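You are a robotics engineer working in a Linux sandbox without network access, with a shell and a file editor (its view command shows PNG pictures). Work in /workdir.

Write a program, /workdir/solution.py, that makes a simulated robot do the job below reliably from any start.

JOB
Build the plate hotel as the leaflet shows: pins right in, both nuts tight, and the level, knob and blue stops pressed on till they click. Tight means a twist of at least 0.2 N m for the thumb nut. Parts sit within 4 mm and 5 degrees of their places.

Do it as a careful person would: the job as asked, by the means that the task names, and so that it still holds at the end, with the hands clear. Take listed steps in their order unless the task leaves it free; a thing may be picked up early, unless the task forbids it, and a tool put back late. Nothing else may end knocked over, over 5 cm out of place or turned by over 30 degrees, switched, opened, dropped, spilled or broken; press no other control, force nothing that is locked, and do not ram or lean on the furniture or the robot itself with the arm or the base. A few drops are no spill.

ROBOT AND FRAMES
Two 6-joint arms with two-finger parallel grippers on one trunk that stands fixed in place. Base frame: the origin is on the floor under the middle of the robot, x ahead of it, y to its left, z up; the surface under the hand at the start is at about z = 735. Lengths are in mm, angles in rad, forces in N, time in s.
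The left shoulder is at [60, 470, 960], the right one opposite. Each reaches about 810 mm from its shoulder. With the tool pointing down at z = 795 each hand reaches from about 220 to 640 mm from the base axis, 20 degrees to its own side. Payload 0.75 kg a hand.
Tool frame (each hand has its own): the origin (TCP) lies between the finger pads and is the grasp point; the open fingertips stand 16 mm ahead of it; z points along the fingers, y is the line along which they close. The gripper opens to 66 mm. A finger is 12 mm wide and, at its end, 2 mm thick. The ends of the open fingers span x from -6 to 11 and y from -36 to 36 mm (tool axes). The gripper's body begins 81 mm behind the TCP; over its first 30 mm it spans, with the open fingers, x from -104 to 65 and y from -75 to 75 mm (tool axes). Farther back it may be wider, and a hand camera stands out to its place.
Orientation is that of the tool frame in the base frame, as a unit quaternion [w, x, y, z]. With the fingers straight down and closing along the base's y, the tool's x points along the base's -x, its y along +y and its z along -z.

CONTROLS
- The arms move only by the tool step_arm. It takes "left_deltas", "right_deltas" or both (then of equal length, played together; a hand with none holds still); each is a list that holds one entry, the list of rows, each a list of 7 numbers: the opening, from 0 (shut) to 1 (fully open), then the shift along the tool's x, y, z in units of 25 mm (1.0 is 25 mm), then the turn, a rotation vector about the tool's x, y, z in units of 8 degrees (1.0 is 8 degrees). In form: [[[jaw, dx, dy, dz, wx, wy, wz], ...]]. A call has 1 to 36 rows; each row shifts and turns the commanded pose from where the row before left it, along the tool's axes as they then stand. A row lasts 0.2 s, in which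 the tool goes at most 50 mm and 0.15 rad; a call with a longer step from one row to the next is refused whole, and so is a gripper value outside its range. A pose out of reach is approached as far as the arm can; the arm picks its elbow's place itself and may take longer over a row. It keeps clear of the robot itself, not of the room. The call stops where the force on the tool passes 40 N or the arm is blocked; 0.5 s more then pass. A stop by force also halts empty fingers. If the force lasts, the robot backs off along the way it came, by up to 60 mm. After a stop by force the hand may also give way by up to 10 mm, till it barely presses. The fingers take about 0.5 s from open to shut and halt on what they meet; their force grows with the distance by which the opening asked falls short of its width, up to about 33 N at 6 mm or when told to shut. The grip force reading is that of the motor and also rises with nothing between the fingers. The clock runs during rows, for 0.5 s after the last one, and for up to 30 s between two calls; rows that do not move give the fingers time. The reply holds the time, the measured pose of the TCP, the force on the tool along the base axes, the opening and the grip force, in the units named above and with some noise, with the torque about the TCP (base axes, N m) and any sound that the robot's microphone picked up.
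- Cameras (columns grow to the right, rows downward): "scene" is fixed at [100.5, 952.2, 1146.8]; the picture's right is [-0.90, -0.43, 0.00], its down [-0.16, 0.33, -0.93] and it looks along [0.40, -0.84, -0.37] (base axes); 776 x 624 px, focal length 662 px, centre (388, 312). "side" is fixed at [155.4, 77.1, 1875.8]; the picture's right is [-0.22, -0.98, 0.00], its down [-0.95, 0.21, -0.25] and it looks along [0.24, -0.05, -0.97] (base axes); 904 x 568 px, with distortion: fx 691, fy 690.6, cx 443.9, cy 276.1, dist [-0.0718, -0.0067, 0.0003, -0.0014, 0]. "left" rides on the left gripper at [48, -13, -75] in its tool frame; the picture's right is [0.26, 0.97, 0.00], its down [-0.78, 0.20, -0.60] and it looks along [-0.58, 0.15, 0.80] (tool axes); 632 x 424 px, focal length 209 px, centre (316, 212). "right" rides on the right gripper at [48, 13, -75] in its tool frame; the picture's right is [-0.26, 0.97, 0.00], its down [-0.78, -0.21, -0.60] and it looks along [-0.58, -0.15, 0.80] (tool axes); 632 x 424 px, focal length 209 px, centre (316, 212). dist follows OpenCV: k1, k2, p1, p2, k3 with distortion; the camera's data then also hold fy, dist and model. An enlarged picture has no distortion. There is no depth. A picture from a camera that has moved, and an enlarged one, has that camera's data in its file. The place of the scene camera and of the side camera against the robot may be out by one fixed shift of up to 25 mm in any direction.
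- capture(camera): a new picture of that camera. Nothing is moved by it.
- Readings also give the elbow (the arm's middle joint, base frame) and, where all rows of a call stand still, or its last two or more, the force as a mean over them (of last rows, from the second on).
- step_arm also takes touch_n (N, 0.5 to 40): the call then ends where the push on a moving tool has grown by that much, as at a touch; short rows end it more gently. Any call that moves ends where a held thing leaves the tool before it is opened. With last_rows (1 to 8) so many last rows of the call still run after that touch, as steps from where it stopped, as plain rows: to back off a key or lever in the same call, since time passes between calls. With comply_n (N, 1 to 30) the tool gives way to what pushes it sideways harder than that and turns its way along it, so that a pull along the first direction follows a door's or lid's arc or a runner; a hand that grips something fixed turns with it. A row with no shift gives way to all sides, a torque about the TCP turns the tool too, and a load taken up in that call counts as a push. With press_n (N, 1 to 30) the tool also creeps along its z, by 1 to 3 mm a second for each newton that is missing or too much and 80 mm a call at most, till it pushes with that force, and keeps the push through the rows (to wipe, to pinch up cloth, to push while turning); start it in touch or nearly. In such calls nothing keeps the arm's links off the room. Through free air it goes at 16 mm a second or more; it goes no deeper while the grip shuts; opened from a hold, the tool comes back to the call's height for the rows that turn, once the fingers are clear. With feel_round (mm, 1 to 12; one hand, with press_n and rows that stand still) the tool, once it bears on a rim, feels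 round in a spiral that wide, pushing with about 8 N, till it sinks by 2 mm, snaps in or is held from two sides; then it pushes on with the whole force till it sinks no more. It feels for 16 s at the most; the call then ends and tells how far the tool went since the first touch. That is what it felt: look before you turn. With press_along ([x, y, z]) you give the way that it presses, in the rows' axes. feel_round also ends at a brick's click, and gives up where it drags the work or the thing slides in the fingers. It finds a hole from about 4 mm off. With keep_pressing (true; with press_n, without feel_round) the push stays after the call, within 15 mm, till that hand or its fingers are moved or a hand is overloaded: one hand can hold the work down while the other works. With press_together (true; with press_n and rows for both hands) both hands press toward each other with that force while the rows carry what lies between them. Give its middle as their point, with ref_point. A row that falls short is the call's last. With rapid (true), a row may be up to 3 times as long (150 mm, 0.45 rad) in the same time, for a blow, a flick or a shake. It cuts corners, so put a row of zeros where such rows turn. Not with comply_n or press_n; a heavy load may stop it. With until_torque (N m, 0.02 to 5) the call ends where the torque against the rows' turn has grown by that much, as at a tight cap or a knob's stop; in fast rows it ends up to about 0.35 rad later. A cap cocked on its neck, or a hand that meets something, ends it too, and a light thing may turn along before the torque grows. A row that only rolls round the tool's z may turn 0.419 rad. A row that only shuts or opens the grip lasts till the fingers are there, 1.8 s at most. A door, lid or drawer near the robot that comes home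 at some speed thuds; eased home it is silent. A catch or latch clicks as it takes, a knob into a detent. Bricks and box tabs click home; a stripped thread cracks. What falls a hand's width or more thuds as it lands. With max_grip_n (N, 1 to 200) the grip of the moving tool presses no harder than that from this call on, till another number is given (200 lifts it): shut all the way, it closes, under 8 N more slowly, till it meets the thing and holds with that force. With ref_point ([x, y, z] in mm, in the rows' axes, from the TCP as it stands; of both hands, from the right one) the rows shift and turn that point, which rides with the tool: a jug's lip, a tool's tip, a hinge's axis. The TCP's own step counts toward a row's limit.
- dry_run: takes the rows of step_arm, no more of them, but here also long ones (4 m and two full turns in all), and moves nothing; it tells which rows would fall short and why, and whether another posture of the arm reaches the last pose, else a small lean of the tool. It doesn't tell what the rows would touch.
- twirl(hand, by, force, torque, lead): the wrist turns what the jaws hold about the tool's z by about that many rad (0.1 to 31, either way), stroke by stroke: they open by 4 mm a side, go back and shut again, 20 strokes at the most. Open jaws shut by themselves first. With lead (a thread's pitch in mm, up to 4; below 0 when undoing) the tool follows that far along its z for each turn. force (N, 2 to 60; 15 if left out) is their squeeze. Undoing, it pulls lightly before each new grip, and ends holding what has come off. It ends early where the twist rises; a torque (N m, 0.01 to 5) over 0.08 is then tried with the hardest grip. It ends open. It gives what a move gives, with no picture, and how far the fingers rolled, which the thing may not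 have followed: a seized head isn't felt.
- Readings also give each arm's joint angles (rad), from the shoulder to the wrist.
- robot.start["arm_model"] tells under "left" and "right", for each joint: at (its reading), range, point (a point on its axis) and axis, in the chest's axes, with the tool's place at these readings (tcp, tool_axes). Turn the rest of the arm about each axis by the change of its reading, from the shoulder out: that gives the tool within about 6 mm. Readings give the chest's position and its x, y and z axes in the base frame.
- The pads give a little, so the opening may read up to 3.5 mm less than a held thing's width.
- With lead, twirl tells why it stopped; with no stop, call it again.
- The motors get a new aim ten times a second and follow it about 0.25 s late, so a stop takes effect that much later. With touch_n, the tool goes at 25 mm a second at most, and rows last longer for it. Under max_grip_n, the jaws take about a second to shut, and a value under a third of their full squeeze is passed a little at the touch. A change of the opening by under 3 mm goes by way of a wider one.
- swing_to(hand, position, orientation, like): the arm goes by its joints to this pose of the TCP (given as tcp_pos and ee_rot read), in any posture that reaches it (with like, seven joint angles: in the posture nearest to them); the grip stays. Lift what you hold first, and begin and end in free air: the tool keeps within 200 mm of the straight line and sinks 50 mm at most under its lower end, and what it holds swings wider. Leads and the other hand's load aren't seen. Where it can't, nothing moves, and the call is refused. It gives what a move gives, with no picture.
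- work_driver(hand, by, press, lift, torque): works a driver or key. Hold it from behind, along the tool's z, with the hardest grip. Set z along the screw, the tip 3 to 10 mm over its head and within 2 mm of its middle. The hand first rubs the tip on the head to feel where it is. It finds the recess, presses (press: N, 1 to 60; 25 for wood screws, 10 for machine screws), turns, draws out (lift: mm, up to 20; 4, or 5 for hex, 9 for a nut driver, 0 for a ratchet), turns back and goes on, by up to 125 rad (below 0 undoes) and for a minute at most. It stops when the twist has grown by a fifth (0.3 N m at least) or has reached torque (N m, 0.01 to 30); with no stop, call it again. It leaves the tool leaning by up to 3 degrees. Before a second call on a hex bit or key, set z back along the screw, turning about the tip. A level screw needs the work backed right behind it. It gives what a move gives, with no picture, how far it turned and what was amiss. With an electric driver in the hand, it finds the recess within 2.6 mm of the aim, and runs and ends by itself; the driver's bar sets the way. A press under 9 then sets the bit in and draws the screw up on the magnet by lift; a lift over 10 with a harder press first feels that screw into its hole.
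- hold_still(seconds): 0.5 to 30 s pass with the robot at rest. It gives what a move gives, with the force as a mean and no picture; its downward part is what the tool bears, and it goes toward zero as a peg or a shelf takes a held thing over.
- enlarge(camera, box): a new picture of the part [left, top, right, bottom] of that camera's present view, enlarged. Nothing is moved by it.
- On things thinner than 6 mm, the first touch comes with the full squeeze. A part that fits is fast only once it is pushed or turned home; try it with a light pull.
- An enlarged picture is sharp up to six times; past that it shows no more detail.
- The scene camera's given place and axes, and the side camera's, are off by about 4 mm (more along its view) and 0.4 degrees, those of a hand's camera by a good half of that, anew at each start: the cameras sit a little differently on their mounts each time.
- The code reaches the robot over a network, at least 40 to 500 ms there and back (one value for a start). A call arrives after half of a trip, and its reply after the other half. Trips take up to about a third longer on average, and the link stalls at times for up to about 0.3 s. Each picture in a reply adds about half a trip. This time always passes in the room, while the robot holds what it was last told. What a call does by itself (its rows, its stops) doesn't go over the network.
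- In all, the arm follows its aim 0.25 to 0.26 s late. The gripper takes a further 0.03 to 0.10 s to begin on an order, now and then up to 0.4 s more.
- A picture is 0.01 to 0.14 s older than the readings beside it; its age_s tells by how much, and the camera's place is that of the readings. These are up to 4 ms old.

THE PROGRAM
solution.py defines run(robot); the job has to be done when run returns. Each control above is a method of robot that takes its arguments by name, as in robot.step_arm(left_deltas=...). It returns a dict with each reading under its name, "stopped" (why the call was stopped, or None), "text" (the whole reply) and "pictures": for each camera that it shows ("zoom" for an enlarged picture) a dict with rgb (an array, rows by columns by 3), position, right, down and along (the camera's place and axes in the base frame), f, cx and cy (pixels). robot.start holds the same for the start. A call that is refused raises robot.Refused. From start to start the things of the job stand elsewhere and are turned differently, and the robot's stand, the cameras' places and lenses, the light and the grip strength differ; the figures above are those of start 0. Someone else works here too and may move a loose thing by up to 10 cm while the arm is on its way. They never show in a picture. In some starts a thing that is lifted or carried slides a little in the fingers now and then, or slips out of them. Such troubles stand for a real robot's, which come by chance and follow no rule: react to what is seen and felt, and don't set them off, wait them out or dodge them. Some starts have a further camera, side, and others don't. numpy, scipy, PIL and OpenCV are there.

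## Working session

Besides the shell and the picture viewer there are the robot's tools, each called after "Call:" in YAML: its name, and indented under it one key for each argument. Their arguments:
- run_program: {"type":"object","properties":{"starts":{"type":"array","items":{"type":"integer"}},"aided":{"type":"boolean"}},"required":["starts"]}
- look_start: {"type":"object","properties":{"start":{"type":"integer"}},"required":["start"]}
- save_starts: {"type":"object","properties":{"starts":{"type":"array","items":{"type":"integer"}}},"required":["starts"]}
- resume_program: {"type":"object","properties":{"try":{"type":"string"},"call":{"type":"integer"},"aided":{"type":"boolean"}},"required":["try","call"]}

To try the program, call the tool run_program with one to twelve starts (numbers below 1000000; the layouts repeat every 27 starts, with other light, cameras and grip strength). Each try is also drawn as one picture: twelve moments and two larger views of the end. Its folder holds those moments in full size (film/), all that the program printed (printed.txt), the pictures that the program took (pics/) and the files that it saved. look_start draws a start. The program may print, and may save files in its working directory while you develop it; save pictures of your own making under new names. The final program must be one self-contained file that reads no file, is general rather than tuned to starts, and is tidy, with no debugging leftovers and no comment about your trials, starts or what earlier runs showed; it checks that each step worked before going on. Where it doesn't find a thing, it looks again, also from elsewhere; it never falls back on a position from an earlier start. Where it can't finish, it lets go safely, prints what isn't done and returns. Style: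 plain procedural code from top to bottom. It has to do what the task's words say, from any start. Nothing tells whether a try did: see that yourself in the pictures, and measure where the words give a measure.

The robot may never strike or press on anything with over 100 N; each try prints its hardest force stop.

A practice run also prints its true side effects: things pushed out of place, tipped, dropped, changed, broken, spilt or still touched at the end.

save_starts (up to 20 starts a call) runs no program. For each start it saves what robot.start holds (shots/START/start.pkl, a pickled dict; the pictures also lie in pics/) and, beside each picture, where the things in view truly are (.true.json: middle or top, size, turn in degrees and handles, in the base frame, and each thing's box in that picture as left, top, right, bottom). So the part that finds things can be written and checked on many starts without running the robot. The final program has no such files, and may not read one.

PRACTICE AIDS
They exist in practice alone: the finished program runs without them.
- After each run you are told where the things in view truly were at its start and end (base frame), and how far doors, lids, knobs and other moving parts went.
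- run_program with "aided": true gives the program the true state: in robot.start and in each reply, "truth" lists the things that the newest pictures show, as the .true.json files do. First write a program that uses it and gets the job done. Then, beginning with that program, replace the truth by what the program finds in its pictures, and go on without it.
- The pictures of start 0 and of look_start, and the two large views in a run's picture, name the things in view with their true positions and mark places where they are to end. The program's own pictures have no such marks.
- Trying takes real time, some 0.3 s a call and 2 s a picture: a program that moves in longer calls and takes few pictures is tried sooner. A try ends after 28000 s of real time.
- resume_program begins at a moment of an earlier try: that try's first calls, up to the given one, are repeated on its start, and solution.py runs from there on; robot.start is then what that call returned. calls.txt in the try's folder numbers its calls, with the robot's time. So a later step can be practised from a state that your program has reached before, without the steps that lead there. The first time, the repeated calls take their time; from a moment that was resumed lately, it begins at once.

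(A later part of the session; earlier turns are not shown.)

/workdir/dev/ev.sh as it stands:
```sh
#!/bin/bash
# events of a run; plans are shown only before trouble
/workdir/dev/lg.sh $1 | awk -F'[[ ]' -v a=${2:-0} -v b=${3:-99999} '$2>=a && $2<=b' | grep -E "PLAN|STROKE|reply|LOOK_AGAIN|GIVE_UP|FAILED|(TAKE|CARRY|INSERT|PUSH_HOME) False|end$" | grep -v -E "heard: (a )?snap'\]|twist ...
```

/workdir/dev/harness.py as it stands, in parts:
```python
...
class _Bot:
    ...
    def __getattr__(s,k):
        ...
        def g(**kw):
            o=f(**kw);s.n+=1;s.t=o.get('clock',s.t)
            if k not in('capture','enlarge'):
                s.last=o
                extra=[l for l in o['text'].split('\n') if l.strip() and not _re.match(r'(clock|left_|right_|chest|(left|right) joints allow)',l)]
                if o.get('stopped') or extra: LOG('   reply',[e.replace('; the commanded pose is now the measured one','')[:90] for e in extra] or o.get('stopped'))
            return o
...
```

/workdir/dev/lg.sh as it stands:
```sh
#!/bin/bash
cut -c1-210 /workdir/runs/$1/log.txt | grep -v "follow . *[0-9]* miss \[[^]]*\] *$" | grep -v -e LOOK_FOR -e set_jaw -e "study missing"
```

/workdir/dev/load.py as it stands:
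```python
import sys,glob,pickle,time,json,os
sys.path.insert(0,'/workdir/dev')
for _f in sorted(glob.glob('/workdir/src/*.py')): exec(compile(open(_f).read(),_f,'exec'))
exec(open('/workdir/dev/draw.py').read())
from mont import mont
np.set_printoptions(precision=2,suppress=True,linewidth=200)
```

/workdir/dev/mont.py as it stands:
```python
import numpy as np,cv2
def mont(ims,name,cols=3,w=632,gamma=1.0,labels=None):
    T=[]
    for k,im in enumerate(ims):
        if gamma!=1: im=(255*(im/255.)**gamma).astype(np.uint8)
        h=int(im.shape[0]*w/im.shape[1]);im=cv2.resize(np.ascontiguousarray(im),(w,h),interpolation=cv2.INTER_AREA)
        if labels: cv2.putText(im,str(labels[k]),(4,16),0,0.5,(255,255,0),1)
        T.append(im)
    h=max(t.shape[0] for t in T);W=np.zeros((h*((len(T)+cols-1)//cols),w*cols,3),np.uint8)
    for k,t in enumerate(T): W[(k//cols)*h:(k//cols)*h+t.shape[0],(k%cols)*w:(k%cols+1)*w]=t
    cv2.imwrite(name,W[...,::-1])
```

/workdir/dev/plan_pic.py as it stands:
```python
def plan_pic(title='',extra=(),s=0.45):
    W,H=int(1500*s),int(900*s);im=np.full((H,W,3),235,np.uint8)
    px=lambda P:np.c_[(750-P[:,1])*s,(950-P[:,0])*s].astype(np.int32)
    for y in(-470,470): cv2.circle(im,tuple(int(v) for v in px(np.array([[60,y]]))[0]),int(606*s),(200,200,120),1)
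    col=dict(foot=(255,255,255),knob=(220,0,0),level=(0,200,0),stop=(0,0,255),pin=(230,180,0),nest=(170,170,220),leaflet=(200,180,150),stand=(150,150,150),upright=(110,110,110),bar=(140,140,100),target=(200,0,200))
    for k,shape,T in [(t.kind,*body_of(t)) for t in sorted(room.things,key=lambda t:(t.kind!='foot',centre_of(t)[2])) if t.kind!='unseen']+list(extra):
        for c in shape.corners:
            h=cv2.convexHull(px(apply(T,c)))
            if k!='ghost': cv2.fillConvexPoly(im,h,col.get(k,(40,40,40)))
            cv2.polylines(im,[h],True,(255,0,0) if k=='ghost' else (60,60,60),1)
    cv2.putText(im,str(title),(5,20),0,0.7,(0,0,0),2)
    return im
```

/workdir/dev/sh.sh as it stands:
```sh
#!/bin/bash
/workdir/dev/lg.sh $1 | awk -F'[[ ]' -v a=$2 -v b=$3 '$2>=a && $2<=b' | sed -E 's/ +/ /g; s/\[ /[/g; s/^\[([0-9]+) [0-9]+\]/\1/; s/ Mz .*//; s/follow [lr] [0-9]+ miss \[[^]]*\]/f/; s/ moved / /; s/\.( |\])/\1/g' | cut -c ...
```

```bash
cd /workdir; for s in 26 28 42; do echo == $s; bash dev/ev.sh 031_start$s | tail -60; done
```

```text
== 26
     1434 reply ['stops so far: 3, the hardest at 42 N']
     1435 reply ['stops so far: 3, the hardest at 42 N']
     1436 reply ['stops so far: 3, the hardest at 42 N']
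     1437 reply ['stops so far: 3, the hardest at 42 N']
     1438 reply ['stops so far: 3, the hardest at 42 N']
     1439 reply ['stops so far: 3, the hardest at 42 N']
     1441 PUSH_HOME False
     1442 reply ['stops so far: 3, the hardest at 42 N']
     1443 reply ['stops so far: 3, the hardest at 42 N']
     1443 INSERT False
     1444 reply ['stops so far: 3, the hardest at 42 N']
     1445 reply ['stops so far: 3, the hardest at 42 N']
     1446 reply ['stops so far: 3, the hardest at 42 N']
     1449 reply ['stops so far: 3, the hardest at 42 N']
     1452 reply ['stops so far: 3, the hardest at 42 N']
     1454 LOOK_AGAIN False
     1455 reply ['stops so far: 3, the hardest at 42 N']
     1458 reply ['stops so far: 3, the hardest at 42 N']
     1461 reply ['stops so far: 3, the hardest at 42 N']
     1463 LOOK_AGAIN False
     1463 GIVE_UP False
     1464 reply ['stops so far: 3, the hardest at 42 N']
     1465 reply ['stops so far: 3, the hardest at 42 N']
     1468 reply ['stops so far: 3, the hardest at 42 N']
     1471 reply ['stops so far: 3, the hardest at 42 N']
     1474 reply ['stops so far: 3, the hardest at 42 N']
     1477 reply ['stops so far: 3, the hardest at 42 N']
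     1480 reply ['stops so far: 3, the hardest at 42 N']
     1483 reply ['stops so far: 3, the hardest at 42 N']
     1484 reply ['stops so far: 3, the hardest at 42 N']
     1487 reply ['stops so far: 3, the hardest at 42 N']
     1490 reply ['stops so far: 3, the hardest at 42 N']
     1493 reply ['stops so far: 3, the hardest at 42 N']
     1496 reply ['stops so far: 3, the hardest at 42 N']
     1499 reply ['stops so far: 3, the hardest at 42 N']
     1502 reply ['stops so far: 3, the hardest at 42 N']
     1503 reply ['stops so far: 3, the hardest at 42 N']
     1506 reply ['stops so far: 3, the hardest at 42 N']
     1509 reply ['stops so far: 3, the hardest at 42 N']
     1512 reply ['stops so far: 3, the hardest at 42 N']
     1515 reply ['stops so far: 3, the hardest at 42 N']
     1518 reply ['stops so far: 3, the hardest at 42 N']
     1521 reply ['stops so far: 3, the hardest at 42 N']
     1522 reply ['stops so far: 3, the hardest at 42 N']
     1525 reply ['stops so far: 3, the hardest at 42 N']
     1528 reply ['stops so far: 3, the hardest at 42 N']
     1531 reply ['stops so far: 3, the hardest at 42 N']
     1532 reply ['stops so far: 3, the hardest at 42 N']
     1535 reply ['stops so far: 3, the hardest at 42 N']
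     1538 reply ['stops so far: 3, the hardest at 42 N']
     1541 reply ['stops so far: 3, the hardest at 42 N']
     1544 reply ['stops so far: 3, the hardest at 42 N']
     1547 reply ['stops so far: 3, the hardest at 42 N']
     1550 reply ['stops so far: 3, the hardest at 42 N']
     1551 reply ['stops so far: 3, the hardest at 42 N']
     1554 reply ['stops so far: 3, the hardest at 42 N']
     1557 reply ['stops so far: 3, the hardest at 42 N']
     1560 reply ['stops so far: 3, the hardest at 42 N']
     1560 CHECKPOINT 1560 end
  ok
== 28
  ok 32:ASID 56:upri 89:upri 121:None
121 PLAN ASIDE bar@[200 10] right -> [433 -286 735] t 2.4
     126 reply ['right hand out of reach, approached as far as the arm can: row 5 (row 5: the arm would mee']
     126 glide FAILED
     130 TAKE False
  ok 130:None
130 PLAN ASIDE bar@[200 10] right -> [562 -262 735] t 3.1
     134 reply ['right hand out of reach, approached as far as the arm can: row 4 (row 4: the arm would mee']
     134 glide FAILED
     138 TAKE False
  ok 138:None
138 PLAN ASIDE bar@[200 10] right -> [533 -286 735] t 3.9
     142 reply ['right hand out of reach, approached as far as the arm can: row 4 (row 4: the arm would mee']
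     142 glide FAILED
     146 TAKE False
  ok 146:None 146:ASID 168:None 168:ASID 190:None 190:ASID 213:pin@ 235:pin@ 267:pin@ 290:pin@ 320:bar@ 349:nut@
379 STROKE right 20 37.5
     466 glide FAILED
     466 glide FAILED
     466 glide FAILED
     466 glide FAILED
  ok 466:righ 484:nut@
515 STROKE left 20 22.500000000000004
     599 glide FAILED
  ok 600:knob 664:nest 694:nest 727:stop 759:stop 800:nest 830:nest 853:nest 885:stop 917:stop
946 PLAN post@[243 9] right -> [342 -239 735] t 0.5
     954 reply ['stopped in row 7 (right hand): the held thing left the tool']
     954 glide FAILED
     957 CARRY False
     965 LOOK_AGAIN False
     974 LOOK_AGAIN False
     974 GIVE_UP False
     1070 CHECKPOINT 1070 end
  ok
== 42
     812 reply ['stops so far: 1, the hardest at 40 N']
     813 reply ['stops so far: 1, the hardest at 40 N']
     814 reply ['stops so far: 1, the hardest at 40 N']
     815 reply ['the left tool went since the first touch: [6.1, -4.9, -8.4]', 'stops so far: 1, the hardest at 40 
     818 reply ['stops so far: 1, the hardest at 40 N']
     821 reply ['stops so far: 1, the hardest at 40 N']
     824 reply ['stops so far: 1, the hardest at 40 N']
     825 reply ['stops so far: 1, the hardest at 40 N']
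     825 INSERT False
     826 reply ['heard: thud', 'stops so far: 1, the hardest at 40 N']
     827 reply ['stops so far: 1, the hardest at 40 N']
     828 reply ['stops so far: 1, the hardest at 40 N']
     831 reply ['stops so far: 1, the hardest at 40 N']
     834 reply ['stops so far: 1, the hardest at 40 N']
     836 LOOK_AGAIN False
     837 reply ['stops so far: 1, the hardest at 40 N']
     838 reply ['stops so far: 1, the hardest at 40 N']
     841 reply ['stops so far: 1, the hardest at 40 N']
     844 reply ['stops so far: 1, the hardest at 40 N']
     846 LOOK_AGAIN False
     846 GIVE_UP False
     847 reply ['stops so far: 1, the hardest at 40 N']
     848 reply ['stops so far: 1, the hardest at 40 N']
     851 reply ['stops so far: 1, the hardest at 40 N']
     854 reply ['stops so far: 1, the hardest at 40 N']
     857 reply ['stops so far: 1, the hardest at 40 N']
     860 reply ['stops so far: 1, the hardest at 40 N']
     863 reply ['stops so far: 1, the hardest at 40 N']
     866 reply ['stops so far: 1, the hardest at 40 N']
     867 reply ['stops so far: 1, the hardest at 40 N']
     870 reply ['stops so far: 1, the hardest at 40 N']
     873 reply ['stops so far: 1, the hardest at 40 N']
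     876 reply ['stops so far: 1, the hardest at 40 N']
     879 reply ['stops so far: 1, the hardest at 40 N']
     882 reply ['stops so far: 1, the hardest at 40 N']
     885 reply ['stops so far: 1, the hardest at 40 N']
     886 reply ['stops so far: 1, the hardest at 40 N']
     889 reply ['stops so far: 1, the hardest at 40 N']
     892 reply ['stops so far: 1, the hardest at 40 N']
     895 reply ['stops so far: 1, the hardest at 40 N']
     898 reply ['stops so far: 1, the hardest at 40 N']
     901 reply ['stops so far: 1, the hardest at 40 N']
     904 reply ['stops so far: 1, the hardest at 40 N']
     905 reply ['stops so far: 1, the hardest at 40 N']
     908 reply ['stops so far: 1, the hardest at 40 N']
     911 reply ['stops so far: 1, the hardest at 40 N']
     914 reply ['stops so far: 1, the hardest at 40 N']
     915 reply ['stops so far: 1, the hardest at 40 N']
     918 reply ['stops so far: 1, the hardest at 40 N']
     921 reply ['stops so far: 1, the hardest at 40 N']
     924 reply ['stops so far: 1, the hardest at 40 N']
     927 reply ['stops so far: 1, the hardest at 40 N']
     930 reply ['stops so far: 1, the hardest at 40 N']
     933 reply ['stops so far: 1, the hardest at 40 N']
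     934 reply ['stops so far: 1, the hardest at 40 N']
     937 reply ['stops so far: 1, the hardest at 40 N']
     940 reply ['stops so far: 1, the hardest at 40 N']
     943 reply ['stops so far: 1, the hardest at 40 N']
     943 CHECKPOINT 943 end
  ok
```

```bash
cd /workdir; sed -i "s/(clock|left_|right_|chest|(left|right) joints allow)/(clock|left_|right_|chest|stops so far|(left|right) joints allow)/" dev/harness.py; cat dev/lg.sh; for f in runs/031_*/log.txt; do sed -i -E "/reply \['stops so far[^']*'\]$/d; s/, 'stops so far[^']*'//" $f; done; for s in 26 42; do echo == $s; bash dev/ev.sh 031_start$s | tail -60; done
```

```text
#!/bin/bash
cut -c1-210 /workdir/runs/$1/log.txt | grep -v "follow . *[0-9]* miss \[[^]]*\] *$" | grep -v -e LOOK_FOR -e set_jaw -e "study missing"
== 26
  ok 32:upri
64 PLAN upright@[440 -288] right -> [481 -44 749] t 1.5
     76 LOOK_AGAIN True
     76 TAKE False
  ok 76:upri 109:pin@ 133:pin@ 163:pin@ 185:pin@ 224:bar@ 248:bar@ 277:nut@ 307:left 392:nut@ 424:righ 519:knob 583:nest 643:nest 673:stop 705:stop 737:nest 758:nest 788:nest 808:nest 876:stop 908:stop 947:post
979 PLAN level@[447 530] left -> [351 153 748] t 1.5
     1010 PUSH_HOME False
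     1027 PUSH_HOME False
     1042 reply ['stops so far: 1, the hardest at 40 N', 'stopped in row 1 (left hand): the force on the tool passe
     1046 PUSH_HOME False
     1064 PUSH_HOME False
     1080 reply ['stops so far: 2, the hardest at 42 N', 'stopped in row 4 (left hand): the force on the tool passe
     1083 PUSH_HOME False
     1102 PUSH_HOME False
     1121 PUSH_HOME False
     1138 PUSH_HOME False
     1156 PUSH_HOME False
     1175 PUSH_HOME False
     1192 PUSH_HOME False
     1210 PUSH_HOME False
     1212 INSERT False
     1224 GIVE_UP None
1224 PLAN level@[353 263] left -> [351 153 748] t 1.9
     1254 PUSH_HOME False
     1271 PUSH_HOME False
     1291 PUSH_HOME False
     1301 reply ['the left tool went since the first touch: [-1.8, 2.5, 0.8]']
     1320 PUSH_HOME False
     1337 PUSH_HOME False
     1356 PUSH_HOME False
     1364 reply ['the left tool went since the first touch: [-5.8, -1.9, -3.0]']
     1372 reply ['stops so far: 3, the hardest at 42 N', 'stopped in row 3 (left hand): the force on the tool passe
     1375 PUSH_HOME False
     1392 PUSH_HOME False
     1402 reply ['the left tool went since the first touch: [-4.3, 0.7, -3.0]', 'stopped in row 1 (left hand): it s
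     1413 PUSH_HOME False
     1441 PUSH_HOME False
     1443 INSERT False
     1454 LOOK_AGAIN False
     1463 LOOK_AGAIN False
     1463 GIVE_UP False
     1560 CHECKPOINT 1560 end
  ok
== 42
  ok 35:ASID 60:ASID 84:ASID 106:ASID
127 PLAN ASIDE stop@[550 92] left -> [637 157 735] t 0.3
     191 reply ['stops so far: 1, the hardest at 40 N', 'stopped in row 12 (right hand): the force on the tool pass
  ok 244:upri
276 PLAN upright@[472 298] left -> [519 27 749] t 0.5
     291 LOOK_AGAIN False
     291 TAKE False
  ok 320:upri 353:pin@ 373:pin@ 403:pin@ 425:pin@ 456:bar@ 479:bar@ 520:nut@ 553:righ 637:nut@ 671:left
786 PLAN knob@[581 400] left -> [517 -33 945] t 0.5
     815 reply ['the left tool went since the first touch: [6.1, -4.9, -8.4]']
     825 INSERT False
     826 reply ['heard: thud']
     836 LOOK_AGAIN False
     846 LOOK_AGAIN False
     846 GIVE_UP False
     943 CHECKPOINT 943 end
  ok
```

```bash
cd /workdir; bash dev/sh.sh 031_start26 985 1050; cat dev/ov.py | head -30
```

```text
987 GRASP True
990 see level True [0.7 -0.2 2.8] 1.2 n 38 0.84/44/3 0.67/44/2 1.00/53/0
990 TAKE True
991 f off [1.2 -1.8 34.2] rot [0.5 0.1 0 ] w 24.6 F [-3 2 2]
991 CARRY True
993 see level True [-0.3 -0.2 -4 ] 0.8 n 41 1.00/53/0 0.69/69/11 0.71/69/2
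993 see foot True [-1 0.6 0.3] 0.2 n 112 0.90/116/0 0.90/116/0 0.90/116/0
994 f off [0.4 2.1 17.3] rot [-0.4 0 0.3] w 24.6 F [0 1 2]
996 see level True [-0.1 -0 -0.2] 0.2 n 44 0.61/69/1 0.61/69/1 0.60/70/0
996 see foot True [0.1 0 0 ] 0.0 n 109 0.95/109/0 0.95/109/0 0.96/110/0
997 f off [-0.7 -0.1 11.9] rot [-0 -0.2 0 ] w 24.6 F [-3 1 2]
998 f off [0.5 -0.1 8.9] rot [-0 0.1 -0 ] w 24.6 F [-2 1 2]
999 bear_on True w 24.4 off [0.3 -0.2 -0.1] rot [0 0.3 -0.5] w 24.4 F [-3 2 3]
1001 see level True [-0.6 -1.1 -0.8] 6.1 n 29 0.38/56/1 0.44/56/1 0.71/55/1
1001 see foot True [0 0.1 0.2] 0.1 n 88 0.98/89/0 0.98/89/0 0.98/89/0
1002 bear_on True w 24.5 off [1.6 -0.9 -1.6] rot [0.3 0.3 -0.6] w 24.5 F [0 -1 -4]
1003 press True w 24.5 off [1.1 -1.1 -1.8] rot [0.1 0.1 -1.1] w 24.5 F [2 -3 9]
1004 press True w 24.5 off [0.9 -1 -1.9] rot [-0 -0.1 -1.5] w 24.5 F [1 -3 17]
1005 press True w 24.5 off [0.9 -0.9 -1.9] rot [-0.1 -0.2 -1.6] w 24.5 F [2 -4 22]
1006 press True w 24.5 off [0.6 -1 -1.7] rot [0 -0.5 -1.9] w 24.5 F [1 -5 30]
1007 press True w 24.5 off [0.5 -1 -1.7] rot [0 -0.6 -2 ] w 24.5 F [3 -6 35]
1008 relax None w 24.5 off [1.2 -1.9 -1.1] rot [0.2 -0.4 -2.3] w 24.5 F [-0 -1 -0]
1010 see level True [-0 -0 -0.1] 0.1 n 28 0.68/55/0 0.68/55/0 0.79/56/0
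1010 see foot True [-0 -0 -0.2] 0.0 n 86 0.91/76/0 0.91/77/0 0.94/78/0
1010 PUSH_HOME False
1011 f off [-1.3 0.8 15.5] rot [0.3 0 -0.4] w 24.5 F [3 -2 -3]
1013 see level True [-0.1 -0.1 -0.1] 0.7 n 38 0.74/60/1 0.81/60/2 0.92/63/2
1013 see foot True [-0.1 0 0 ] 0.2 n 96 0.93/81/1 0.95/80/1 0.96/81/1
1014 f off [0.6 -0.5 11.9] rot [-0.3 0 -0 ] w 24.5 F [1 0 2]
1015 f off [-0.3 -0.2 9.7] rot [0.2 0 0.1] w 24.5 F [-3 2 2]
1016 bear_on True w 24.5 off [1.3 1.3 1.6] rot [-0.2 0.2 0.4] w 24.5 F [-3 4 6]
1018 see level True [-0 0 0] 0.0 n 29 0.76/56/0 0.75/55/0 0.79/55/0
1018 see foot True [-0 0.1 0.1] 0.0 n 93 0.96/84/0 0.96/84/0 0.94/83/0
1019 bear_on True w 24.5 off [1.9 0.8 1.3] rot [-0.2 0.3 0.3] w 24.5 F [-3 2 8]
1020 press True w 24.5 off [1.3 -1.9 -1.6] rot [0.1 0.1 -0 ] w 24.5 F [3 -4 5]
1021 press True w 24.5 off [1.2 -1.7 -1.7] rot [0.1 0.1 0.1] w 24.5 F [3 -2 17]
1022 press True w 24.5 off [1 -1.7 -1.8] rot [0.3 0.1 0.4] w 24.5 F [3 -4 21]
1023 press True w 24.5 off [0.9 -1.6 -1.9] rot [0.5 -0 0.6] w 24.5 F [6 -5 28]
1024 press True w 24.5 off [0.6 -2 -1.9] rot [0.9 -0.2 1 ] w 24.5 F [6 -7 32]
1025 relax None w 24.7 off [1.6 -2 -1.7] rot [0.8 -0.1 1 ] w 24.7 F [1 -2 -2]
1027 see level True [0 0 0] 0.0 n 29 0.76/58/0 0.75/57/0 0.79/58/0
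1027 see foot True [-0 -0.2 0.2] 0.0 n 86 0.92/77/1 0.91/79/1 0.91/79/1
1027 PUSH_HOME False
1028 f off [0.2 2.1 17.3] rot [-0.1 0.1 0.2] w 24.7 F [0 -0 -3]
1030 see level True [-0 -0 -0] 0.3 n 39 0.67/60/1 0.90/62/2 0.95/64/2
1030 see foot True [-0.3 0.2 -0.3] 0.1 n 105 0.96/97/2 0.97/97/2 0.98/97/1
1031 f off [0.6 -0.5 11.8] rot [0.2 0.2 0 ] w 24.7 F [0 0 2]
1032 f off [1.4 2 9.7] rot [0.1 -0 0 ] w 24.7 F [-1 2 2]
1033 f off [-0.5 0.7 9 ] rot [-0.1 -0.2 -0.1] w 24.7 F [3 -2 -3]
1034 f off [0.6 1.4 9.1] rot [-0.1 0.1 -0.2] w 24.7 F [-3 2 1]
1035 bear_on True w 24.7 off [2.4 3.4 2.6] rot [-0.5 0.5 0.3] w 24.7 F [-2 3 8]
1037 see level True [-0 0 0] 0.0 n 29 0.79/58/0 0.83/58/0 0.97/51/5
1037 see foot True [0.1 0 0.3] 0.1 n 93 0.89/85/0 0.89/85/0 0.90/84/0
1038 bear_on True w 24.7 off [2.6 3.1 2.4] rot [-0.3 0.5 0.6] w 24.7 F [3 -1 8]
1039 press True w 24.7 off [2.5 2.8 2.2] rot [-0.5 0.4 0.2] w 24.7 F [0 -1 12]
1040 press True w 24.7 off [1.1 2 1.7] rot [-0.7 0.1 -0.5] w 24.7 F [2 -2 16]
1041 press True w 24.8 off [0.4 1.3 0.1] rot [-1.3 -0.6 -1.6] w 24.8 F [3 -4 22]
1042 reply ['stops so far: 1, the hardest at 40 N', 'stopped in row 1 (left hand): the force on the tool passed its limit at 40 N (the readi
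1042 press False w 24.8 off [0.9 -1.4 -1.3] rot [-0.9 -0.7 -1.7] w 24.8 F [0 -0 1]
1043 press True w 24.7 off [0.4 -1.2 -1.5] rot [-0.8 -0.9 -1.6] w 24.7 F [7 -7 33]
1044 relax None w 24.8 off [0.9 -1.4 -1.3] rot [-0.8 -0.9 -1.5] w 24.8 F [0 -1 1]
1046 see level True [-0.1 0.1 0.7] 1.5 n 29 0.45/56/4 0.73/57/1 0.79/59/0
1046 see foot True [0.3 -0.3 0.1] 0.1 n 92 0.93/80/0 0.93/80/0 0.93/80/0
1046 PUSH_HOME False
1047 f off [-2 -2.2 14.7] rot [-0 -0.2 -0.4] w 24.8 F [3 -3 -3]
1049 see level True [-0.2 -0.1 -0.1] 1.1 n 38 0.89/62/3 0.89/62/2 0.95/64/1
1049 see foot True [0 0.1 -0.2] 0.1 n 97 0.88/77/1 0.92/79/1 0.91/78/2
1050 f off [-1.8 -1.3 10.6] rot [0.3 0 -0 ] w 24.8 F [-2 1 1]
import sys,cv2,glob,numpy as np
sys.path.insert(0,'/workdir/dev')
from mont import mont
d=sys.argv[1];ims=[];lab=[]
for a in sys.argv[2:]:
    n=int(a.rstrip('zw'));im=cv2.imread(f'/workdir/runs/{d}/ov/{n:04d}.jpg')[...,::-1]
    T=[im[:,k:k+632] for k in range(0,im.shape[1],632)]
    if a.endswith('z'): T=T[-1:]
    if a.endswith('w'): T=T[:1]
    ims+=T;lab+=[n]*len(T)
mont(ims,'/workdir/v/a.png',cols=2 if len(ims)<=4 else 3,w=632 if len(ims)<=4 else 500,labels=lab)
```

```bash
cd /workdir; grep "PLAN level" runs/0{28,30,31}*/log.txt | cut -c1-220; for s in 27 36; do n=$(grep "PLAN level" runs/031_start$s/log.txt | head -1| sed -E 's/^\[([0-9]+).*/\1/'); bash dev/sh.sh 031_start$s $((n+7)) $((n+32)); done; python dev/ov.py 031_start26 990z 993z 996z 1001z 1010z 1049z
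```

```text
runs/028_start5/log.txt:[897 1520]  PLAN level@[539. 418.] left -> [394. 102. 748.] | pick lean 37 az 105 cam top c 0.3+0.0 | put lean 37 az -105 cam top c 0.1+1.0 | total 1.6 0.4s
runs/028_start5/log.txt:[1045 1786]  PLAN level@[394. 232.] left -> [393. 102. 748.] | pick lean 45 az -152 cam low c 0.4+0.0 | put lean 45 az -105 cam low c 0.1+1.2 | total 1.8 0.5s
runs/028_start7/log.txt:[899 1415]  PLAN level@[620. 523.] left -> [398. 106. 748.] | pick lean 37 az 75 cam top c 0.3+0.0 | put lean 37 az -105 cam top c 0.1+1.0 | total 1.7 0.5s
runs/030_start12/log.txt:[971 1410]  PLAN level@[563. 445.] left -> [402. 104. 748.] | pick lean 37 az -91 cam top c 0.3+0.0 | put lean 37 az -104 cam top c 0.1+1.0 | total 1.6 0.4s
runs/030_start16/log.txt:[1064 1464]  PLAN level@[539. 419.] left -> [343.  54. 747.] | pick lean 37 az -112 cam top c 0.3+0.0 | put lean 37 az -104 cam top c 0.1+1.0 | total 1.6 0.5s
runs/031_start26/log.txt:[979 1494]  PLAN level@[447. 530.] left -> [351. 153. 748.] | pick lean 38 az 156 cam top c 0.3+0.0 | put lean 37 az -105 cam top c 0.1+1.0 | total 1.5 0.4s
runs/031_start26/log.txt:[1224 1745]  PLAN level@[353. 263.] left -> [351. 153. 748.] | pick lean 45 az -134 cam low c 0.4+0.0 | put lean 45 az -106 cam low c 0.1+1.3 | total 1.9 0.5s
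runs/031_start27/log.txt:[1096 1888]  PLAN level@[543. 536.] left -> [383. 101. 748.] | pick lean 37 az -92 cam top c 0.3+0.0 | put lean 37 az -105 cam top c 0.1+1.0 | total 1.5 0.4s
runs/031_start36/log.txt:[973 1386]  PLAN level@[545. 459.] left -> [397. 103. 748.] | pick lean 37 az -109 cam top c 0.3+0.0 | put lean 37 az -105 cam top c 0.1+1.0 | total 1.6 0.4s
runs/031_start38/log.txt:[1309 2172]  PLAN level@[570. 382.] left -> [370. 100. 748.] | pick lean 37 az -93 cam top c 0.3+0.0 | put lean 37 az -102 cam top c 0.1+1.0 | total 1.5 0.4s
1103 GRASP True
1106 see level True [-0.6 -2.1 -5 ] 5.1 n 39 1.00/51/2 0.95/52/7 0.89/63/3
1106 TAKE True
1107 f off [1.8 3.9 39.4] rot [0 0.9 0.4] w 24.5 F [-3 2 2]
1107 CARRY True
1109 see level True [-0.1 0 -0.2] 0.3 n 37 0.86/64/1 0.86/64/0 0.89/65/0
1109 see foot True [0.1 1 0.1] 0.2 n 117 0.95/121/0 0.96/122/0 0.95/121/0
1110 f off [0.4 -0.5 17.5] rot [-0.3 -0.1 -0.2] w 24.5 F [1 -0 2]
1112 see level True [-0 0 -0] 0.1 n 37 0.81/63/0 0.81/63/0 0.65/62/1
1112 see foot True [0 -0.1 -0.1] 0.2 n 99 0.93/81/3 0.94/82/3 0.96/82/2
1113 f off [1.5 -0.2 13.2] rot [0.1 -0.2 -0.3] w 24.5 F [-4 2 1]
1114 f off [-1.5 0.5 9.5] rot [0.1 0 0.2] w 24.5 F [1 -0 3]
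1115 f off [-0.3 1.6 8.7] rot [-0.2 -0.1 0.2] w 24.5 F [-2 1 1]
1116 f off [0.8 -1.2 9 ] rot [0.2 0.2 -0.2] w 24.5 F [1 0 1]
1117 bear_on True w 24.5 off [0.9 1.3 1.6] rot [-0.4 0.1 0.3] w 24.5 F [-3 3 4]
1119 see level True [-0 0 -0] 0.1 n 30 0.80/58/0 0.79/58/0 0.97/52/3
1119 see foot True [-0.1 -0.4 0.5] 0.1 n 94 0.94/84/1 0.95/84/1 0.95/84/1
1120 bear_on True w 24.5 off [1.1 1.4 1.2] rot [-0.3 0.1 0.3] w 24.5 F [-2 2 5]
1121 reply ['heard: snap']
1121 press True w 24.5 off [1.1 -0.9 -3.2] rot [-0.3 -0.2 -0.1] w 24.5 F [2 -6 4]
1122 relax None w 24.5 off [0.7 -0.9 -3.9] rot [0.1 -0.4 0.7] w 24.5 F [3 -1 -1]
1124 see level True [-0.1 -0.3 0.4] 3.2 n 30 0.50/59/1 0.76/63/1 0.67/43/2
1124 see foot True [0.3 -0.1 -0 ] 0.2 n 96 0.89/74/2 0.90/76/1 0.90/76/1
1124 PUSH_HOME True
1124 INSERT True
1128 see level True [-0.1 -0.8 -1.2] 0.2 n 34 0.74/63/12 0.45/37/0 0.79/41/2
1128 PLAN target@[667 -268] right -> [380 -172 793] | pick lean 30 az -3 cam low c 0.2+0.0 | put lean 30 az 88 cam low c 0.1+0.0 | total 0.3
981 GRASP True
984 see level True [-1 -1.5 -4.8] 4.0 n 39 0.97/47/2 0.95/50/5 0.81/64/3
984 TAKE True
985 f off [-0.5 -2.1 34.4] rot [0.4 0.4 0.3] w 24.6 F [-3 2 2]
985 CARRY True
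987 see level True [-0.1 -0 -0.1] 0.1 n 37 0.89/66/0 0.89/66/0 0.89/65/0
987 see foot True [0.4 1 0.2] 0.3 n 92 0.93/92/1 0.93/92/1 0.93/92/0
988 f off [0.7 1.2 17.1] rot [0.2 -0 -0.4] w 24.6 F [-4 2 2]
990 see level True [-0 -0 -0] 0.1 n 36 0.89/65/0 0.92/65/0 0.94/66/0
990 see foot True [-0.2 0.2 0 ] 0.2 n 86 0.93/74/1 0.93/75/2 0.93/76/1
991 f off [-1.1 0.5 11.1] rot [-0.5 -0.1 0.2] w 24.6 F [2 -1 1]
992 f off [0.2 0.4 10.8] rot [-0 -0.1 -0.2] w 24.6 F [-4 2 1]
993 f off [1 -0.7 9.8] rot [0.3 0.1 0 ] w 24.6 F [0 0 1]
994 f off [1.5 -0.4 10.3] rot [-0.2 0.3 0 ] w 24.6 F [3 -3 -3]
995 f off [-1.4 -0.6 9.3] rot [0.2 -0.3 -0.2] w 24.6 F [-4 2 1]
996 bear_on True w 24.6 off [1.6 1.4 1.5] rot [-0.2 0.5 0.2] w 24.6 F [-4 3 5]
998 see level True [-0 -0 -0] 0.1 n 30 0.87/61/0 0.93/62/0 0.72/45/3
998 see foot True [0.2 -0.1 0.1] 0.0 n 82 0.91/74/0 0.91/74/0 0.91/73/0
999 bear_on True w 24.6 off [1.8 0.8 1.1] rot [-0.3 0.5 0 ] w 24.6 F [-4 3 5]
1000 reply ['heard: snap']
1000 press True w 24.6 off [0.4 -0.7 -3.3] rot [-0.2 -0 -0.2] w 24.6 F [2 -4 5]
1001 relax None w 24.6 off [0.5 -0.6 -3.5] rot [-0.4 -0 -0.3] w 24.6 F [2 0 -2]
1003 see level True [0 0.1 0.1] 0.2 n 30 0.60/60/1 0.85/64/1 0.76/46/2
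1003 see foot True [-0.2 -0.1 -0.2] 0.1 n 89 0.90/69/1 0.89/69/2 0.90/71/2
1003 PUSH_HOME True
1003 INSERT True
```

View /workdir/v/a.png

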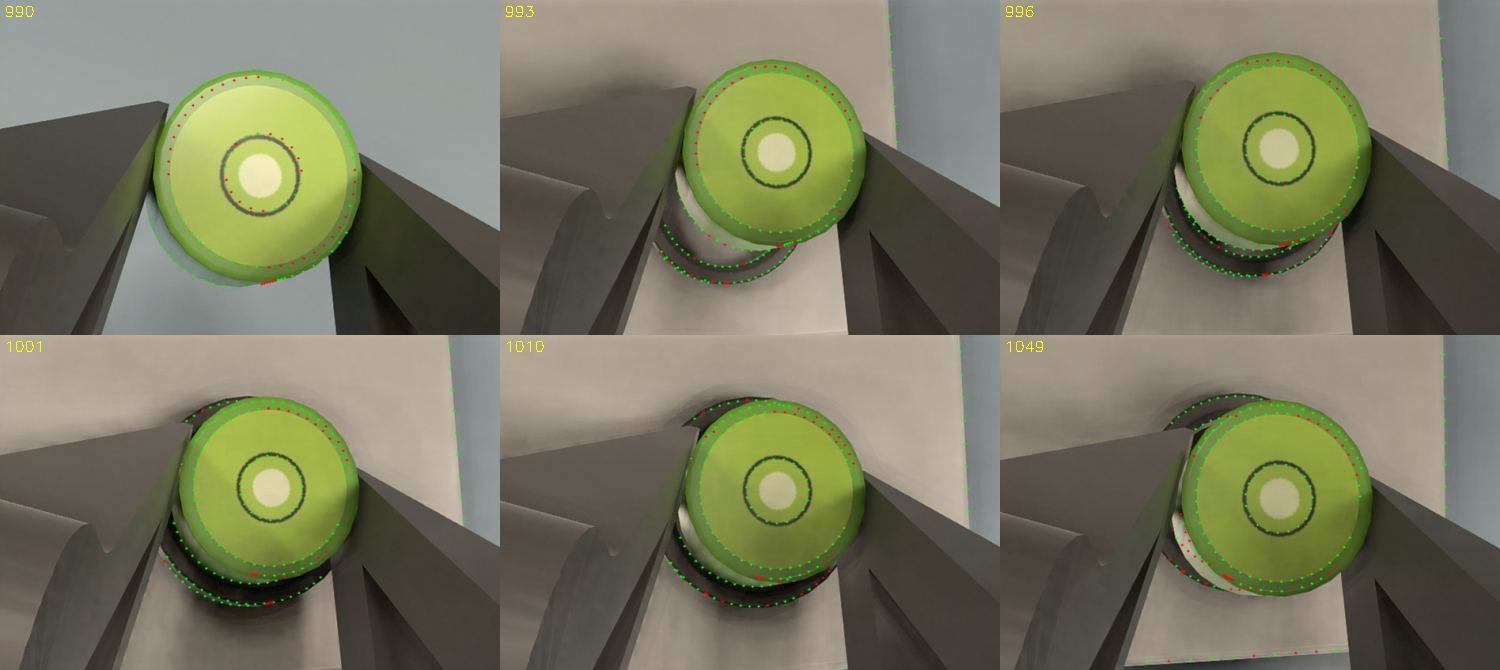

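```bash
cd /workdir; cat dev/dims2.py | head -50; ls data dev; python dev/ov.py 031_start26 983z 1224z 1228z 1235z 1238z 1241z 2>&1 | tail -1; ls runs/031_start26/ov | awk -F. '$1>975 && $1<990 || $1>1212 && $1<1245' | tr '\n' ' '
```

```text
exec(open('dev/load.py').read())
def rawpic(f):
    d=json.load(open(f+'.json'));d['rgb']=cv2.imread(f+'.png')[...,::-1].copy();return d
def loadck(f):
    vars(room).update(pickle.load(open('runs/'+f,'rb')))
def vis(shape,p,T,bl):
    eye=inv(T)[:3,3];S=facing_edges(shape,eye);X=apply(T,S[:,:3])
    own=sight_blocked(shape,eye,S[:,:3])
    keep=in_picture(p,X)&~(own&(S[:,12:13]!=np.arange(own.shape[1]))).any(1)&unhidden(X,bl)
    return S,keep
def refine(m,D,obs,fixed=(),iters=(4,3,2,2,1.5,1.5,1,1,1),sd=1.5,ps=(3,3,3,.02,.02,.02)):
    D=dict(D);D0=dict(D);keys=[k for k in D if k not in fixed]
    O=[[o[0],o[1],o[1],o[2] if len(o)>2 else ()] for o in obs]
    for w0 in iters:
        s0=make_shape(m(Record(**D)));sk=[]
        for k in keys:
            s=make_shape(m(Record(**{**D,k:D[k]+1e-4})))
            if len(s.all_samples)!=len(s0.all_samples): s=make_shape(m(Record(**{**D,k:D[k]-1e-4})));s.sg=-1
            else: s.sg=1
            s.samples=s.all_samples[s0.kept];sk.append(s)
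        H=np.eye(len(keys))/sd**2;g=-np.array([D[k]-D0[k] for k in keys])/sd**2;back=[]
        for o in O:
            p,T,T0,bl=o;width=w0*max(1,p.f/norm(T[:3,3])/4)
            S,keep=vis(s0,p,T,bl);eye=inv(T)[:3,3]
            dP=np.zeros((len(S),3,len(keys)))
            for j,s in enumerate(sk):
                S2=facing_edges(s,eye)
                if len(S2)==len(S): dP[:,:,j]=(S2[:,:3]-S[:,:3])/1e-4*s.sg
            S=S[keep];dP=dP[keep]
            R=np.c_[S[:,:6],S[:,13],np.zeros((len(S),2))]
            J,miss,wt,us=edge_equations([p],R,T,width)
            Jd=np.einsum('ni,nik->nk',J[:,:3],dP);w=wt/(1.5*width)**2
            Bp=np.diag(1/np.array(ps)**2)
            A=(J.T*w)@J+Bp;B=(J.T*w)@Jd;b=J.T@(w*miss)-Bp@twist_of(inv(T0)@T)
            H+=(Jd.T*w)@Jd-B.T@inv(A)@B;g+=Jd.T@(w*miss)-B.T@inv(A)@b;back.append((A,B,b,(wt>0.4).mean()))
        x=np.linalg.solve(H,g)
        for k,v in zip(keys,x): D[k]+=v
        for o,(A,B,b,_) in zip(O,back): o[1]=o[1]@twist_pose(np.linalg.solve(A,b-B@x))
    sig=np.sqrt(np.diag(inv(H)))
    print(' '.join(f'{k}={D[k]:.1f}({s:.1f})' for k,s in zip(keys,sig)),np.array([b[3] for b in back]))
    for o in O: print('  moved',twist_of(inv(o[2])@o[1]))
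    s=make_shape(m(Record(**D)))
    return [draw([o[0]],[([(s,np.eye(4))],o[1],o[3])],s=1) for o in O]

def loadobs(pat):
    out=[]
    for f in sorted(glob.glob('runs/'+pat)):
        png,fl,c,Z,bl,r=pickle.load(open(f,'rb'))
        p=make_picture(dict(rgb=cv2.imdecode(png,1),f=fl,cx=c[0]+.5,cy=c[1]+.5,right=EX,down=EY,along=EZ,position=(0,0,0)))
        out.append((p,Z,[(KINDS[k].shape if isinstance(k,str) else FINGERS[k],T,m) for k,T,m in bl if k is not None],f))
data:
extra.pkl
survey11.pkl
survey15.pkl
survey19.pkl
survey23.pkl
survey3.pkl
survey8.pkl

dev:
allplan.sh
build.py
dims.py
dims2.py
draw.py
err3.pkl
errfit.py
ev.sh
extra.py
geo1.py
geo2.py
geo3.py
harness.py
kin0.py
lag.py
lg.sh
load.py
mk.sh
models0.py
mont.py
obs_hand.pkl
ortho.py
ov.py
plan_pic.py
plot.py
replay.py
sh.sh
stat.py
sub.py
t_col.py
t_find.py
t_plan.py
top.py
tp.py
x_survey.py
TypeError: 'NoneType' object is not subscriptable
0979.jpg 0983.jpg 1215.jpg 1224.jpg 1227.jpg 1233.jpg 1236.jpg 1239.jpg 
```

```bash
cd /workdir; ls -la runs/031_start26/ck_979.pkl; cat dev/load.py; cat dev/replay.py | head -30; python -c "
import json,glob
print(json.load(open(glob.glob('shots/5/pics/*scene*true.json')[0]))[:3] if isinstance(json.load(open(glob.glob('shots/5/pics/*scene*true.json')[0])),list) else str(json.load(open(glob.glob('shots/5/pics/*scene*true.json')[0])))[:900])"; bash dev/sh.sh 031_start42 790 830
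```

```text
-rw-r--r-- 1 agent agent 2693227 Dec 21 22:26 runs/031_start26/ck_979.pkl
import sys,glob,pickle,time,json,os
sys.path.insert(0,'/workdir/dev')
for _f in sorted(glob.glob('/workdir/src/*.py')): exec(compile(open(_f).read(),_f,'exec'))
exec(open('/workdir/dev/draw.py').read())
from mont import mont
np.set_printoptions(precision=2,suppress=True,linewidth=200)
exec(open('dev/dims2.py').read());exec(open('dev/plan_pic.py').read())
def load_pics(run,ns,name=None):
    """sets the arm's joints from the pictures' read poses"""
    pics=[]
    for n in ns:
        f=glob.glob(f'runs/{run}/pics/{n:03d}_*.png')[0][:-4];pics.append(make_picture(rawpic(f)))
    best=None
    for arm in room.arms:
        if name and arm.name!=name: continue
        fake=Record(side=arm.side,parent=Record(parent=None,local=np.eye(4)),tool=Record(local=np.eye(4)),offsets=np.zeros(6))
        lo,hi=LOWEST.copy(),HIGHEST.copy();LOWEST[:]-=.3;HIGHEST[:]+=.3
        q=joints_for(fake,pics[0].pose@inv(arm.mount));LOWEST[:],HIGHEST[:]=lo,hi
        if q is not None and (best is None or awkwardness(q)<best[0]): best=awkwardness(q),arm,q
    set_joints(best[1],best[2]);return best[1],pics
def overlay(arm,p,s=1,things=None):
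    c=place(arm.camera)
    return draw([p],[([(t.shape,np.eye(4))],inv(c)@place(t),blockers_for(arm,t,c)) for t in things or room.things if t.kind not in('stand','unseen')],s=s,gamma=1)
{'time_s': 0.0, 'things': [{'name': 'hotel foot', 'centre': [455.0, -30.0, 762.0], 'size': [330.0, 200.0, 54.0], 'yaw': -90.0, 'tilt': 0, 'foot_top_z': [735.0, 789.0], 'box': [359, 240, 574, 360]}, {'name': 'slotted upright', 'centre': [496.0, 264.0, 747.0], 'size': [50.0, 23.0, 208.0], 'yaw': 4.0, 'tilt': 90, 'foot_top_z': [735.0, 758.0], 'box': [317, 341, 417, 440]}, {'name': 'locking pin', 'centre': [296.0, 148.0, 743.0], 'size': [18.0, 16.0, 59.0], 'yaw': -91.0, 'tilt': 90, 'foot_top_z': [735.0, 751.0], 'box': [561, 359, 621, 380]}, {'name': 'plate nest', 'centre': [322.0, 246.0, 755.0], 'size': [94.0, 171.0, 40.0], 'yaw': 75.0, 'tilt': 0, 'foot_top_z': [735.0, 775.0], 'box': [459, 345, 650, 443]}, {'name': 'plate nest', 'centre': [320.0, 443.0, 755.0], 'size': [94.0, 171.0, 40.0], 'yaw': 5.0, 'tilt': 0, 'foot_top_z': [735.0, 775.0], 'box': [430, 432, 585, 609]}, {'name': 'slotted up
794 GRASP True
797 see knob True [-0 -0.1 1 ] 0.2 n 91 0.92/61/2 0.92/61/0 0.92/61/0
797 TAKE True
798 f off [-1.9 2.5 43 ] rot [-0.3 0.6 -0.4] w 30.1 F [0 -1 1]
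798 CARRY True
800 see knob True [-0 0 -0] 0.1 n 91 0.90/61/0 0.88/60/0 0.88/59/0
800 see bar True [-0.8 0.8 -0.4] 0.3 n 113 0.94/111/3 0.94/111/1 0.93/111/0
801 f off [3 -0.3 20.2] rot [0.2 -0.4 0.5] w 30.1 F [0 -1 2]
803 see knob True [0 -0 -0] 0.1 n 91 0.92/63/0 0.93/63/0 0.93/63/0
803 see bar True [0 -0.2 -0 ] 0.2 n 135 0.98/140/1 0.96/140/1 0.96/139/0
804 f off [-0.4 -0.2 16.2] rot [0 -0.1 0.1] w 30.1 F [1 -0 2]
805 bear_on True w 30.1 off [-1 -2 10.4] rot [-0.2 0.4 -0.2] w 30.1 F [0 0 6]
806 relax None w 30.1 off [-0.2 -1.9 9.5] rot [-0.4 0.2 -0.3] w 30.1 F [-2 0 -1]
808 see knob True [-0.2 0.2 0.1] 3.5 n 85 0.85/50/4 0.94/61/1 0.94/61/0
808 see bar True [1 -0 -0] 0.1 n 118 0.97/130/1 0.99/133/1 0.98/132/0
809 f off [-0.5 0.7 21.4] rot [0.1 -0.5 -0.3] w 30.1 F [6 -6 -1]
811 see knob True [-0 0 0] 0.1 n 87 0.93/61/0 0.94/62/0 0.95/62/0
811 see bar True [-0.1 0.1 -0.2] 0.1 n 132 0.95/136/1 0.96/137/1 0.95/136/0
812 f off [0.4 -0.1 15.4] rot [-0.1 0.2 0.1] w 30.1 F [5 -5 -0]
813 bear_on True w 30.1 off [-0.8 -1.5 12.6] rot [0 0.6 0.1] w 30.1 F [-3 2 4]
814 relax None w 30.1 off [-0.9 -1.6 13.1] rot [-0.1 0.5 0 ] w 30.1 F [-1 1 -1]
815 reply ['the left tool went since the first touch: [6.1, -4.9, -8.4]']
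817 see knob False [0 -0 -0] 0.0 n 79 0.30/18/5 0.32/22/14 0.37/26/2
817 see bar True [1.3 -0.2 0.4] 0.1 n 120 0.92/121/13 0.93/124/3 0.94/124/0
818 f off [-2.6 1 6.2] rot [0.1 -1 -0.3] w 30.1 F [6 -8 -3]
820 see knob True [-0.3 0.3 0.5] 20.7 n 85 0.35/22/4 0.66/27/12 0.95/62/6
820 see bar True [-4.9 0.9 -0 ] 0.3 n 116 0.93/125/5 0.94/128/1 0.95/129/0
821 bear_on True w 30.1 off [0.6 0.6 7.9] rot [2 -21.8 -0.3] w 30.1 F [10 -11 -1]
823 see knob True [0.1 -0.1 -0 ] 0.4 n 83 0.92/54/0 0.95/53/0 0.95/53/0
823 see bar True [-0.1 -0.1 -0.1] 0.2 n 116 0.95/124/3 0.94/126/1 0.95/126/0
824 f off [2.4 2.1 15.8] rot [2.1 -22.4 0.1] w 30.2 F [3 -4 -2]
825 f off [3.2 2.4 34.5] rot [2.1 -22.5 0.1] w 30.2 F [0 -0 -4]
825 INSERT False
826 reply ['heard: thud']
```

```bash
cd /workdir; cat dev/stat.py; python dev/stat.py knob,stop,nut '031_*' | cut -c1-170
```

```text
import sys,re,glob
kinds=sys.argv[1].split(',');rows=[]
for d in sys.argv[2:]:
  for f in sorted(glob.glob(f'/workdir/runs/{d}/log.txt')):
    L=open(f).read().split('\n');idx=[i for i,l in enumerate(L) if ' PLAN ' in l or 'CHECKPOINT' in l and ('again' in l or 'screw' in l or 'end' in l)]+[len(L)]
    for a,b in zip(idx,idx[1:]):
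        m=re.search(r'\[(\d+).*PLAN (\w+)@.*?\] (\w+) -> \[(.*?)\].*put lean (\S+) az (\S+) cam (\w+) c (\S+) \| total (\S+)',L[a])
        if not m or m[2] not in kinds: continue
        z=float(m[4].split()[2])
        if z<745: continue
        seg=L[a:b];res=[l.split()[-1] for l in seg if 'INSERT' in l]
        if not res: continue
        n=sum('bear_on' in l for l in seg[:[i for i,l in enumerate(seg) if 'INSERT' in l][0]])
        first=next((re.search(r'off \[(.*?)\]',l) for l in seg if 'bear_on' in l),None)
        rows.append((m[2],round(z/10),n,f"{f.split('/')[-2][4:]:8s}{m[1]:>5} {m[2]} z{z:.0f} {m[3][0]} lean {m[5]} az {m[6]} {m[7]} t{m[9]} pushes {n} {res[0]} first {' '.join(first[1].split()) if first else ''}"))
import collections
c=collections.Counter((r[0],r[2]<=2) for r in rows);print(sorted(c.items()))
for r in sorted(rows):
    if r[2]>2 or len(kinds)==1: print(r[3])
[(('knob', False), 2), (('knob', True), 5), (('nut', False), 3), (('nut', True), 11), (('stop', False), 2), (('stop', True), 20)]
start38   906 knob z944 l lean 45 az -42 low t0.6 pushes 3 True first 1.8 1.3 11.5
start42   786 knob z945 l lean 45 az -47 low t0.5 pushes 3 False first -1. -2. 10.4
start36   285 nut z951 r lean 22 az 30 low t0.9 pushes 3 True first -0.7 0.5 2.7
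start36   426 nut z951 l lean 30 az -46 low t1.3 pushes 3 True first 0.3 2.1 7.2
start27   454 nut z951 r lean 22 az 45 low t0.9 pushes 4 True first -0.6 0.3 6.8
start28   759 stop z827 r lean 1 az 6 low t1.0 pushes 3 True first -2.2 0.4 6.3
start26   908 stop z896 r lean 32 az 87 low t1.5 pushes 3 True first -2.3 0.2 6.7
```

```bash
cd /workdir; python dev/stat.py knob '028_*' '030_*' '031_*' | cut -c1-170;  python dev/stat.py upright,pin,bar,nest,post,target,level '031_*' | cut -c1-170
```

```text
[(('knob', False), 6), (('knob', True), 15)]
start0   1014 knob z944 l lean 37 az -53 low t0.4 pushes 2 True first 0.1 0.7 6.3
start12   580 knob z944 l lean 45 az -45 low t0.6 pushes 2 True first 0.7 0.1 4.2
start16   544 knob z944 l lean 45 az -59 low t0.5 pushes 2 True first -0. -0.1 5.2
start18   517 knob z944 l lean 30 az -44 low t0.3 pushes 2 True first 0. 0.5 4.2
start19   744 knob z944 l lean 45 az -49 low t0.6 pushes 2 True first 0.2 0.2 7.
start20   899 knob z945 l lean 45 az -51 low t0.5 pushes 2 True first -0.1 0. 5.9
start21   638 knob z944 l lean 30 az -43 low t0.3 pushes 2 True first 0. -0. 3.9
start22   584 knob z945 l lean 45 az -45 low t0.5 pushes 2 True first 0.2 1.1 6.5
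start25   534 knob z944 l lean 45 az -43 low t0.5 pushes 2 True first 0.2 -0.7 7.5
start26   519 knob z944 l lean 30 az -45 low t0.3 pushes 2 True first -0.3 0.9 3.9
start27   742 knob z945 l lean 45 az -44 low t0.6 pushes 2 True first -0.1 -0.2 6.7
start28   600 knob z944 l lean 29 az -44 low t0.3 pushes 2 True first -0.8 -0.9 7.7
start36   584 knob z945 l lean 45 az -45 low t0.6 pushes 2 True first -0.2 0.4 5.7
start5    540 knob z945 l lean 45 az -45 low t0.5 pushes 2 True first 0.5 0.3 7.1
start7    504 knob z944 l lean 45 az -45 low t0.5 pushes 2 True first 0.1 -0. 5.7
start11   801 knob z944 l lean 37 az -51 low t0.4 pushes 3 True first 1.6 1. 10.7
start15   766 knob z944 l lean 45 az -49 low t0.5 pushes 3 True first -1.2 -2.2 10.5
start24   515 knob z944 l lean 30 az -44 low t0.3 pushes 3 True first 2.5 0.9 12.3
start38   906 knob z944 l lean 45 az -42 low t0.6 pushes 3 True first 1.8 1.3 11.5
start42   786 knob z945 l lean 45 az -47 low t0.5 pushes 3 False first -1. -2. 10.4
start9    540 knob z944 l lean 45 az -45 low t0.6 pushes 3 True first -0.7 -0.9 10.1
[(('bar', False), 1), (('bar', True), 6), (('level', False), 3), (('level', True), 2), (('nest', False), 5), (('nest', True), 18), (('pin', False), 3), (('pin', True), 13
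start42   479 bar z935 r lean 30 az 86 top t2.0 pushes 3 True first -1.1 -0.2 20.7
start38  1309 level z748 l lean 37 az -102 top t1.5 pushes 4 True first 0.7 0.2 -1.2
start26  1224 level z748 l lean 45 az -106 low t1.9 pushes 22 False first 2.3 -0.1 2.7
start26   979 level z748 l lean 37 az -105 top t1.5 pushes 24 False first 0.3 -0.2 -0.1
start22   918 nest z799 r lean 30 az -1 top t0.7 pushes 3 True first -2. -0.2 21.5
start36   651 nest z799 l lean 30 az -0 top t0.8 pushes 4 True first 0.1 0.2 16.5
start26   583 nest z800 r lean 29 az -1 top t0.7 pushes 5 True first -1.9 -1.1 19.6
start38  1104 nest z867 r lean 24 az 2 top t1.3 pushes 4 True first -0.7 0. 18.2
start26   808 nest z867 r lean 31 az -1 top t0.7 pushes 6 True first -1. -0. 18.4
start26   185 pin z769 r lean 38 az -1 top t1.6 pushes 3 True first -5.2 -29.6 -2.
start36   131 pin z769 r lean 38 az -0 top t2.4 pushes 3 True first -4.5 -28.4 0.4
start48   130 pin z769 l lean 38 az 0 top t1.6 pushes 4 True first -0.3 -29. -4.8
```

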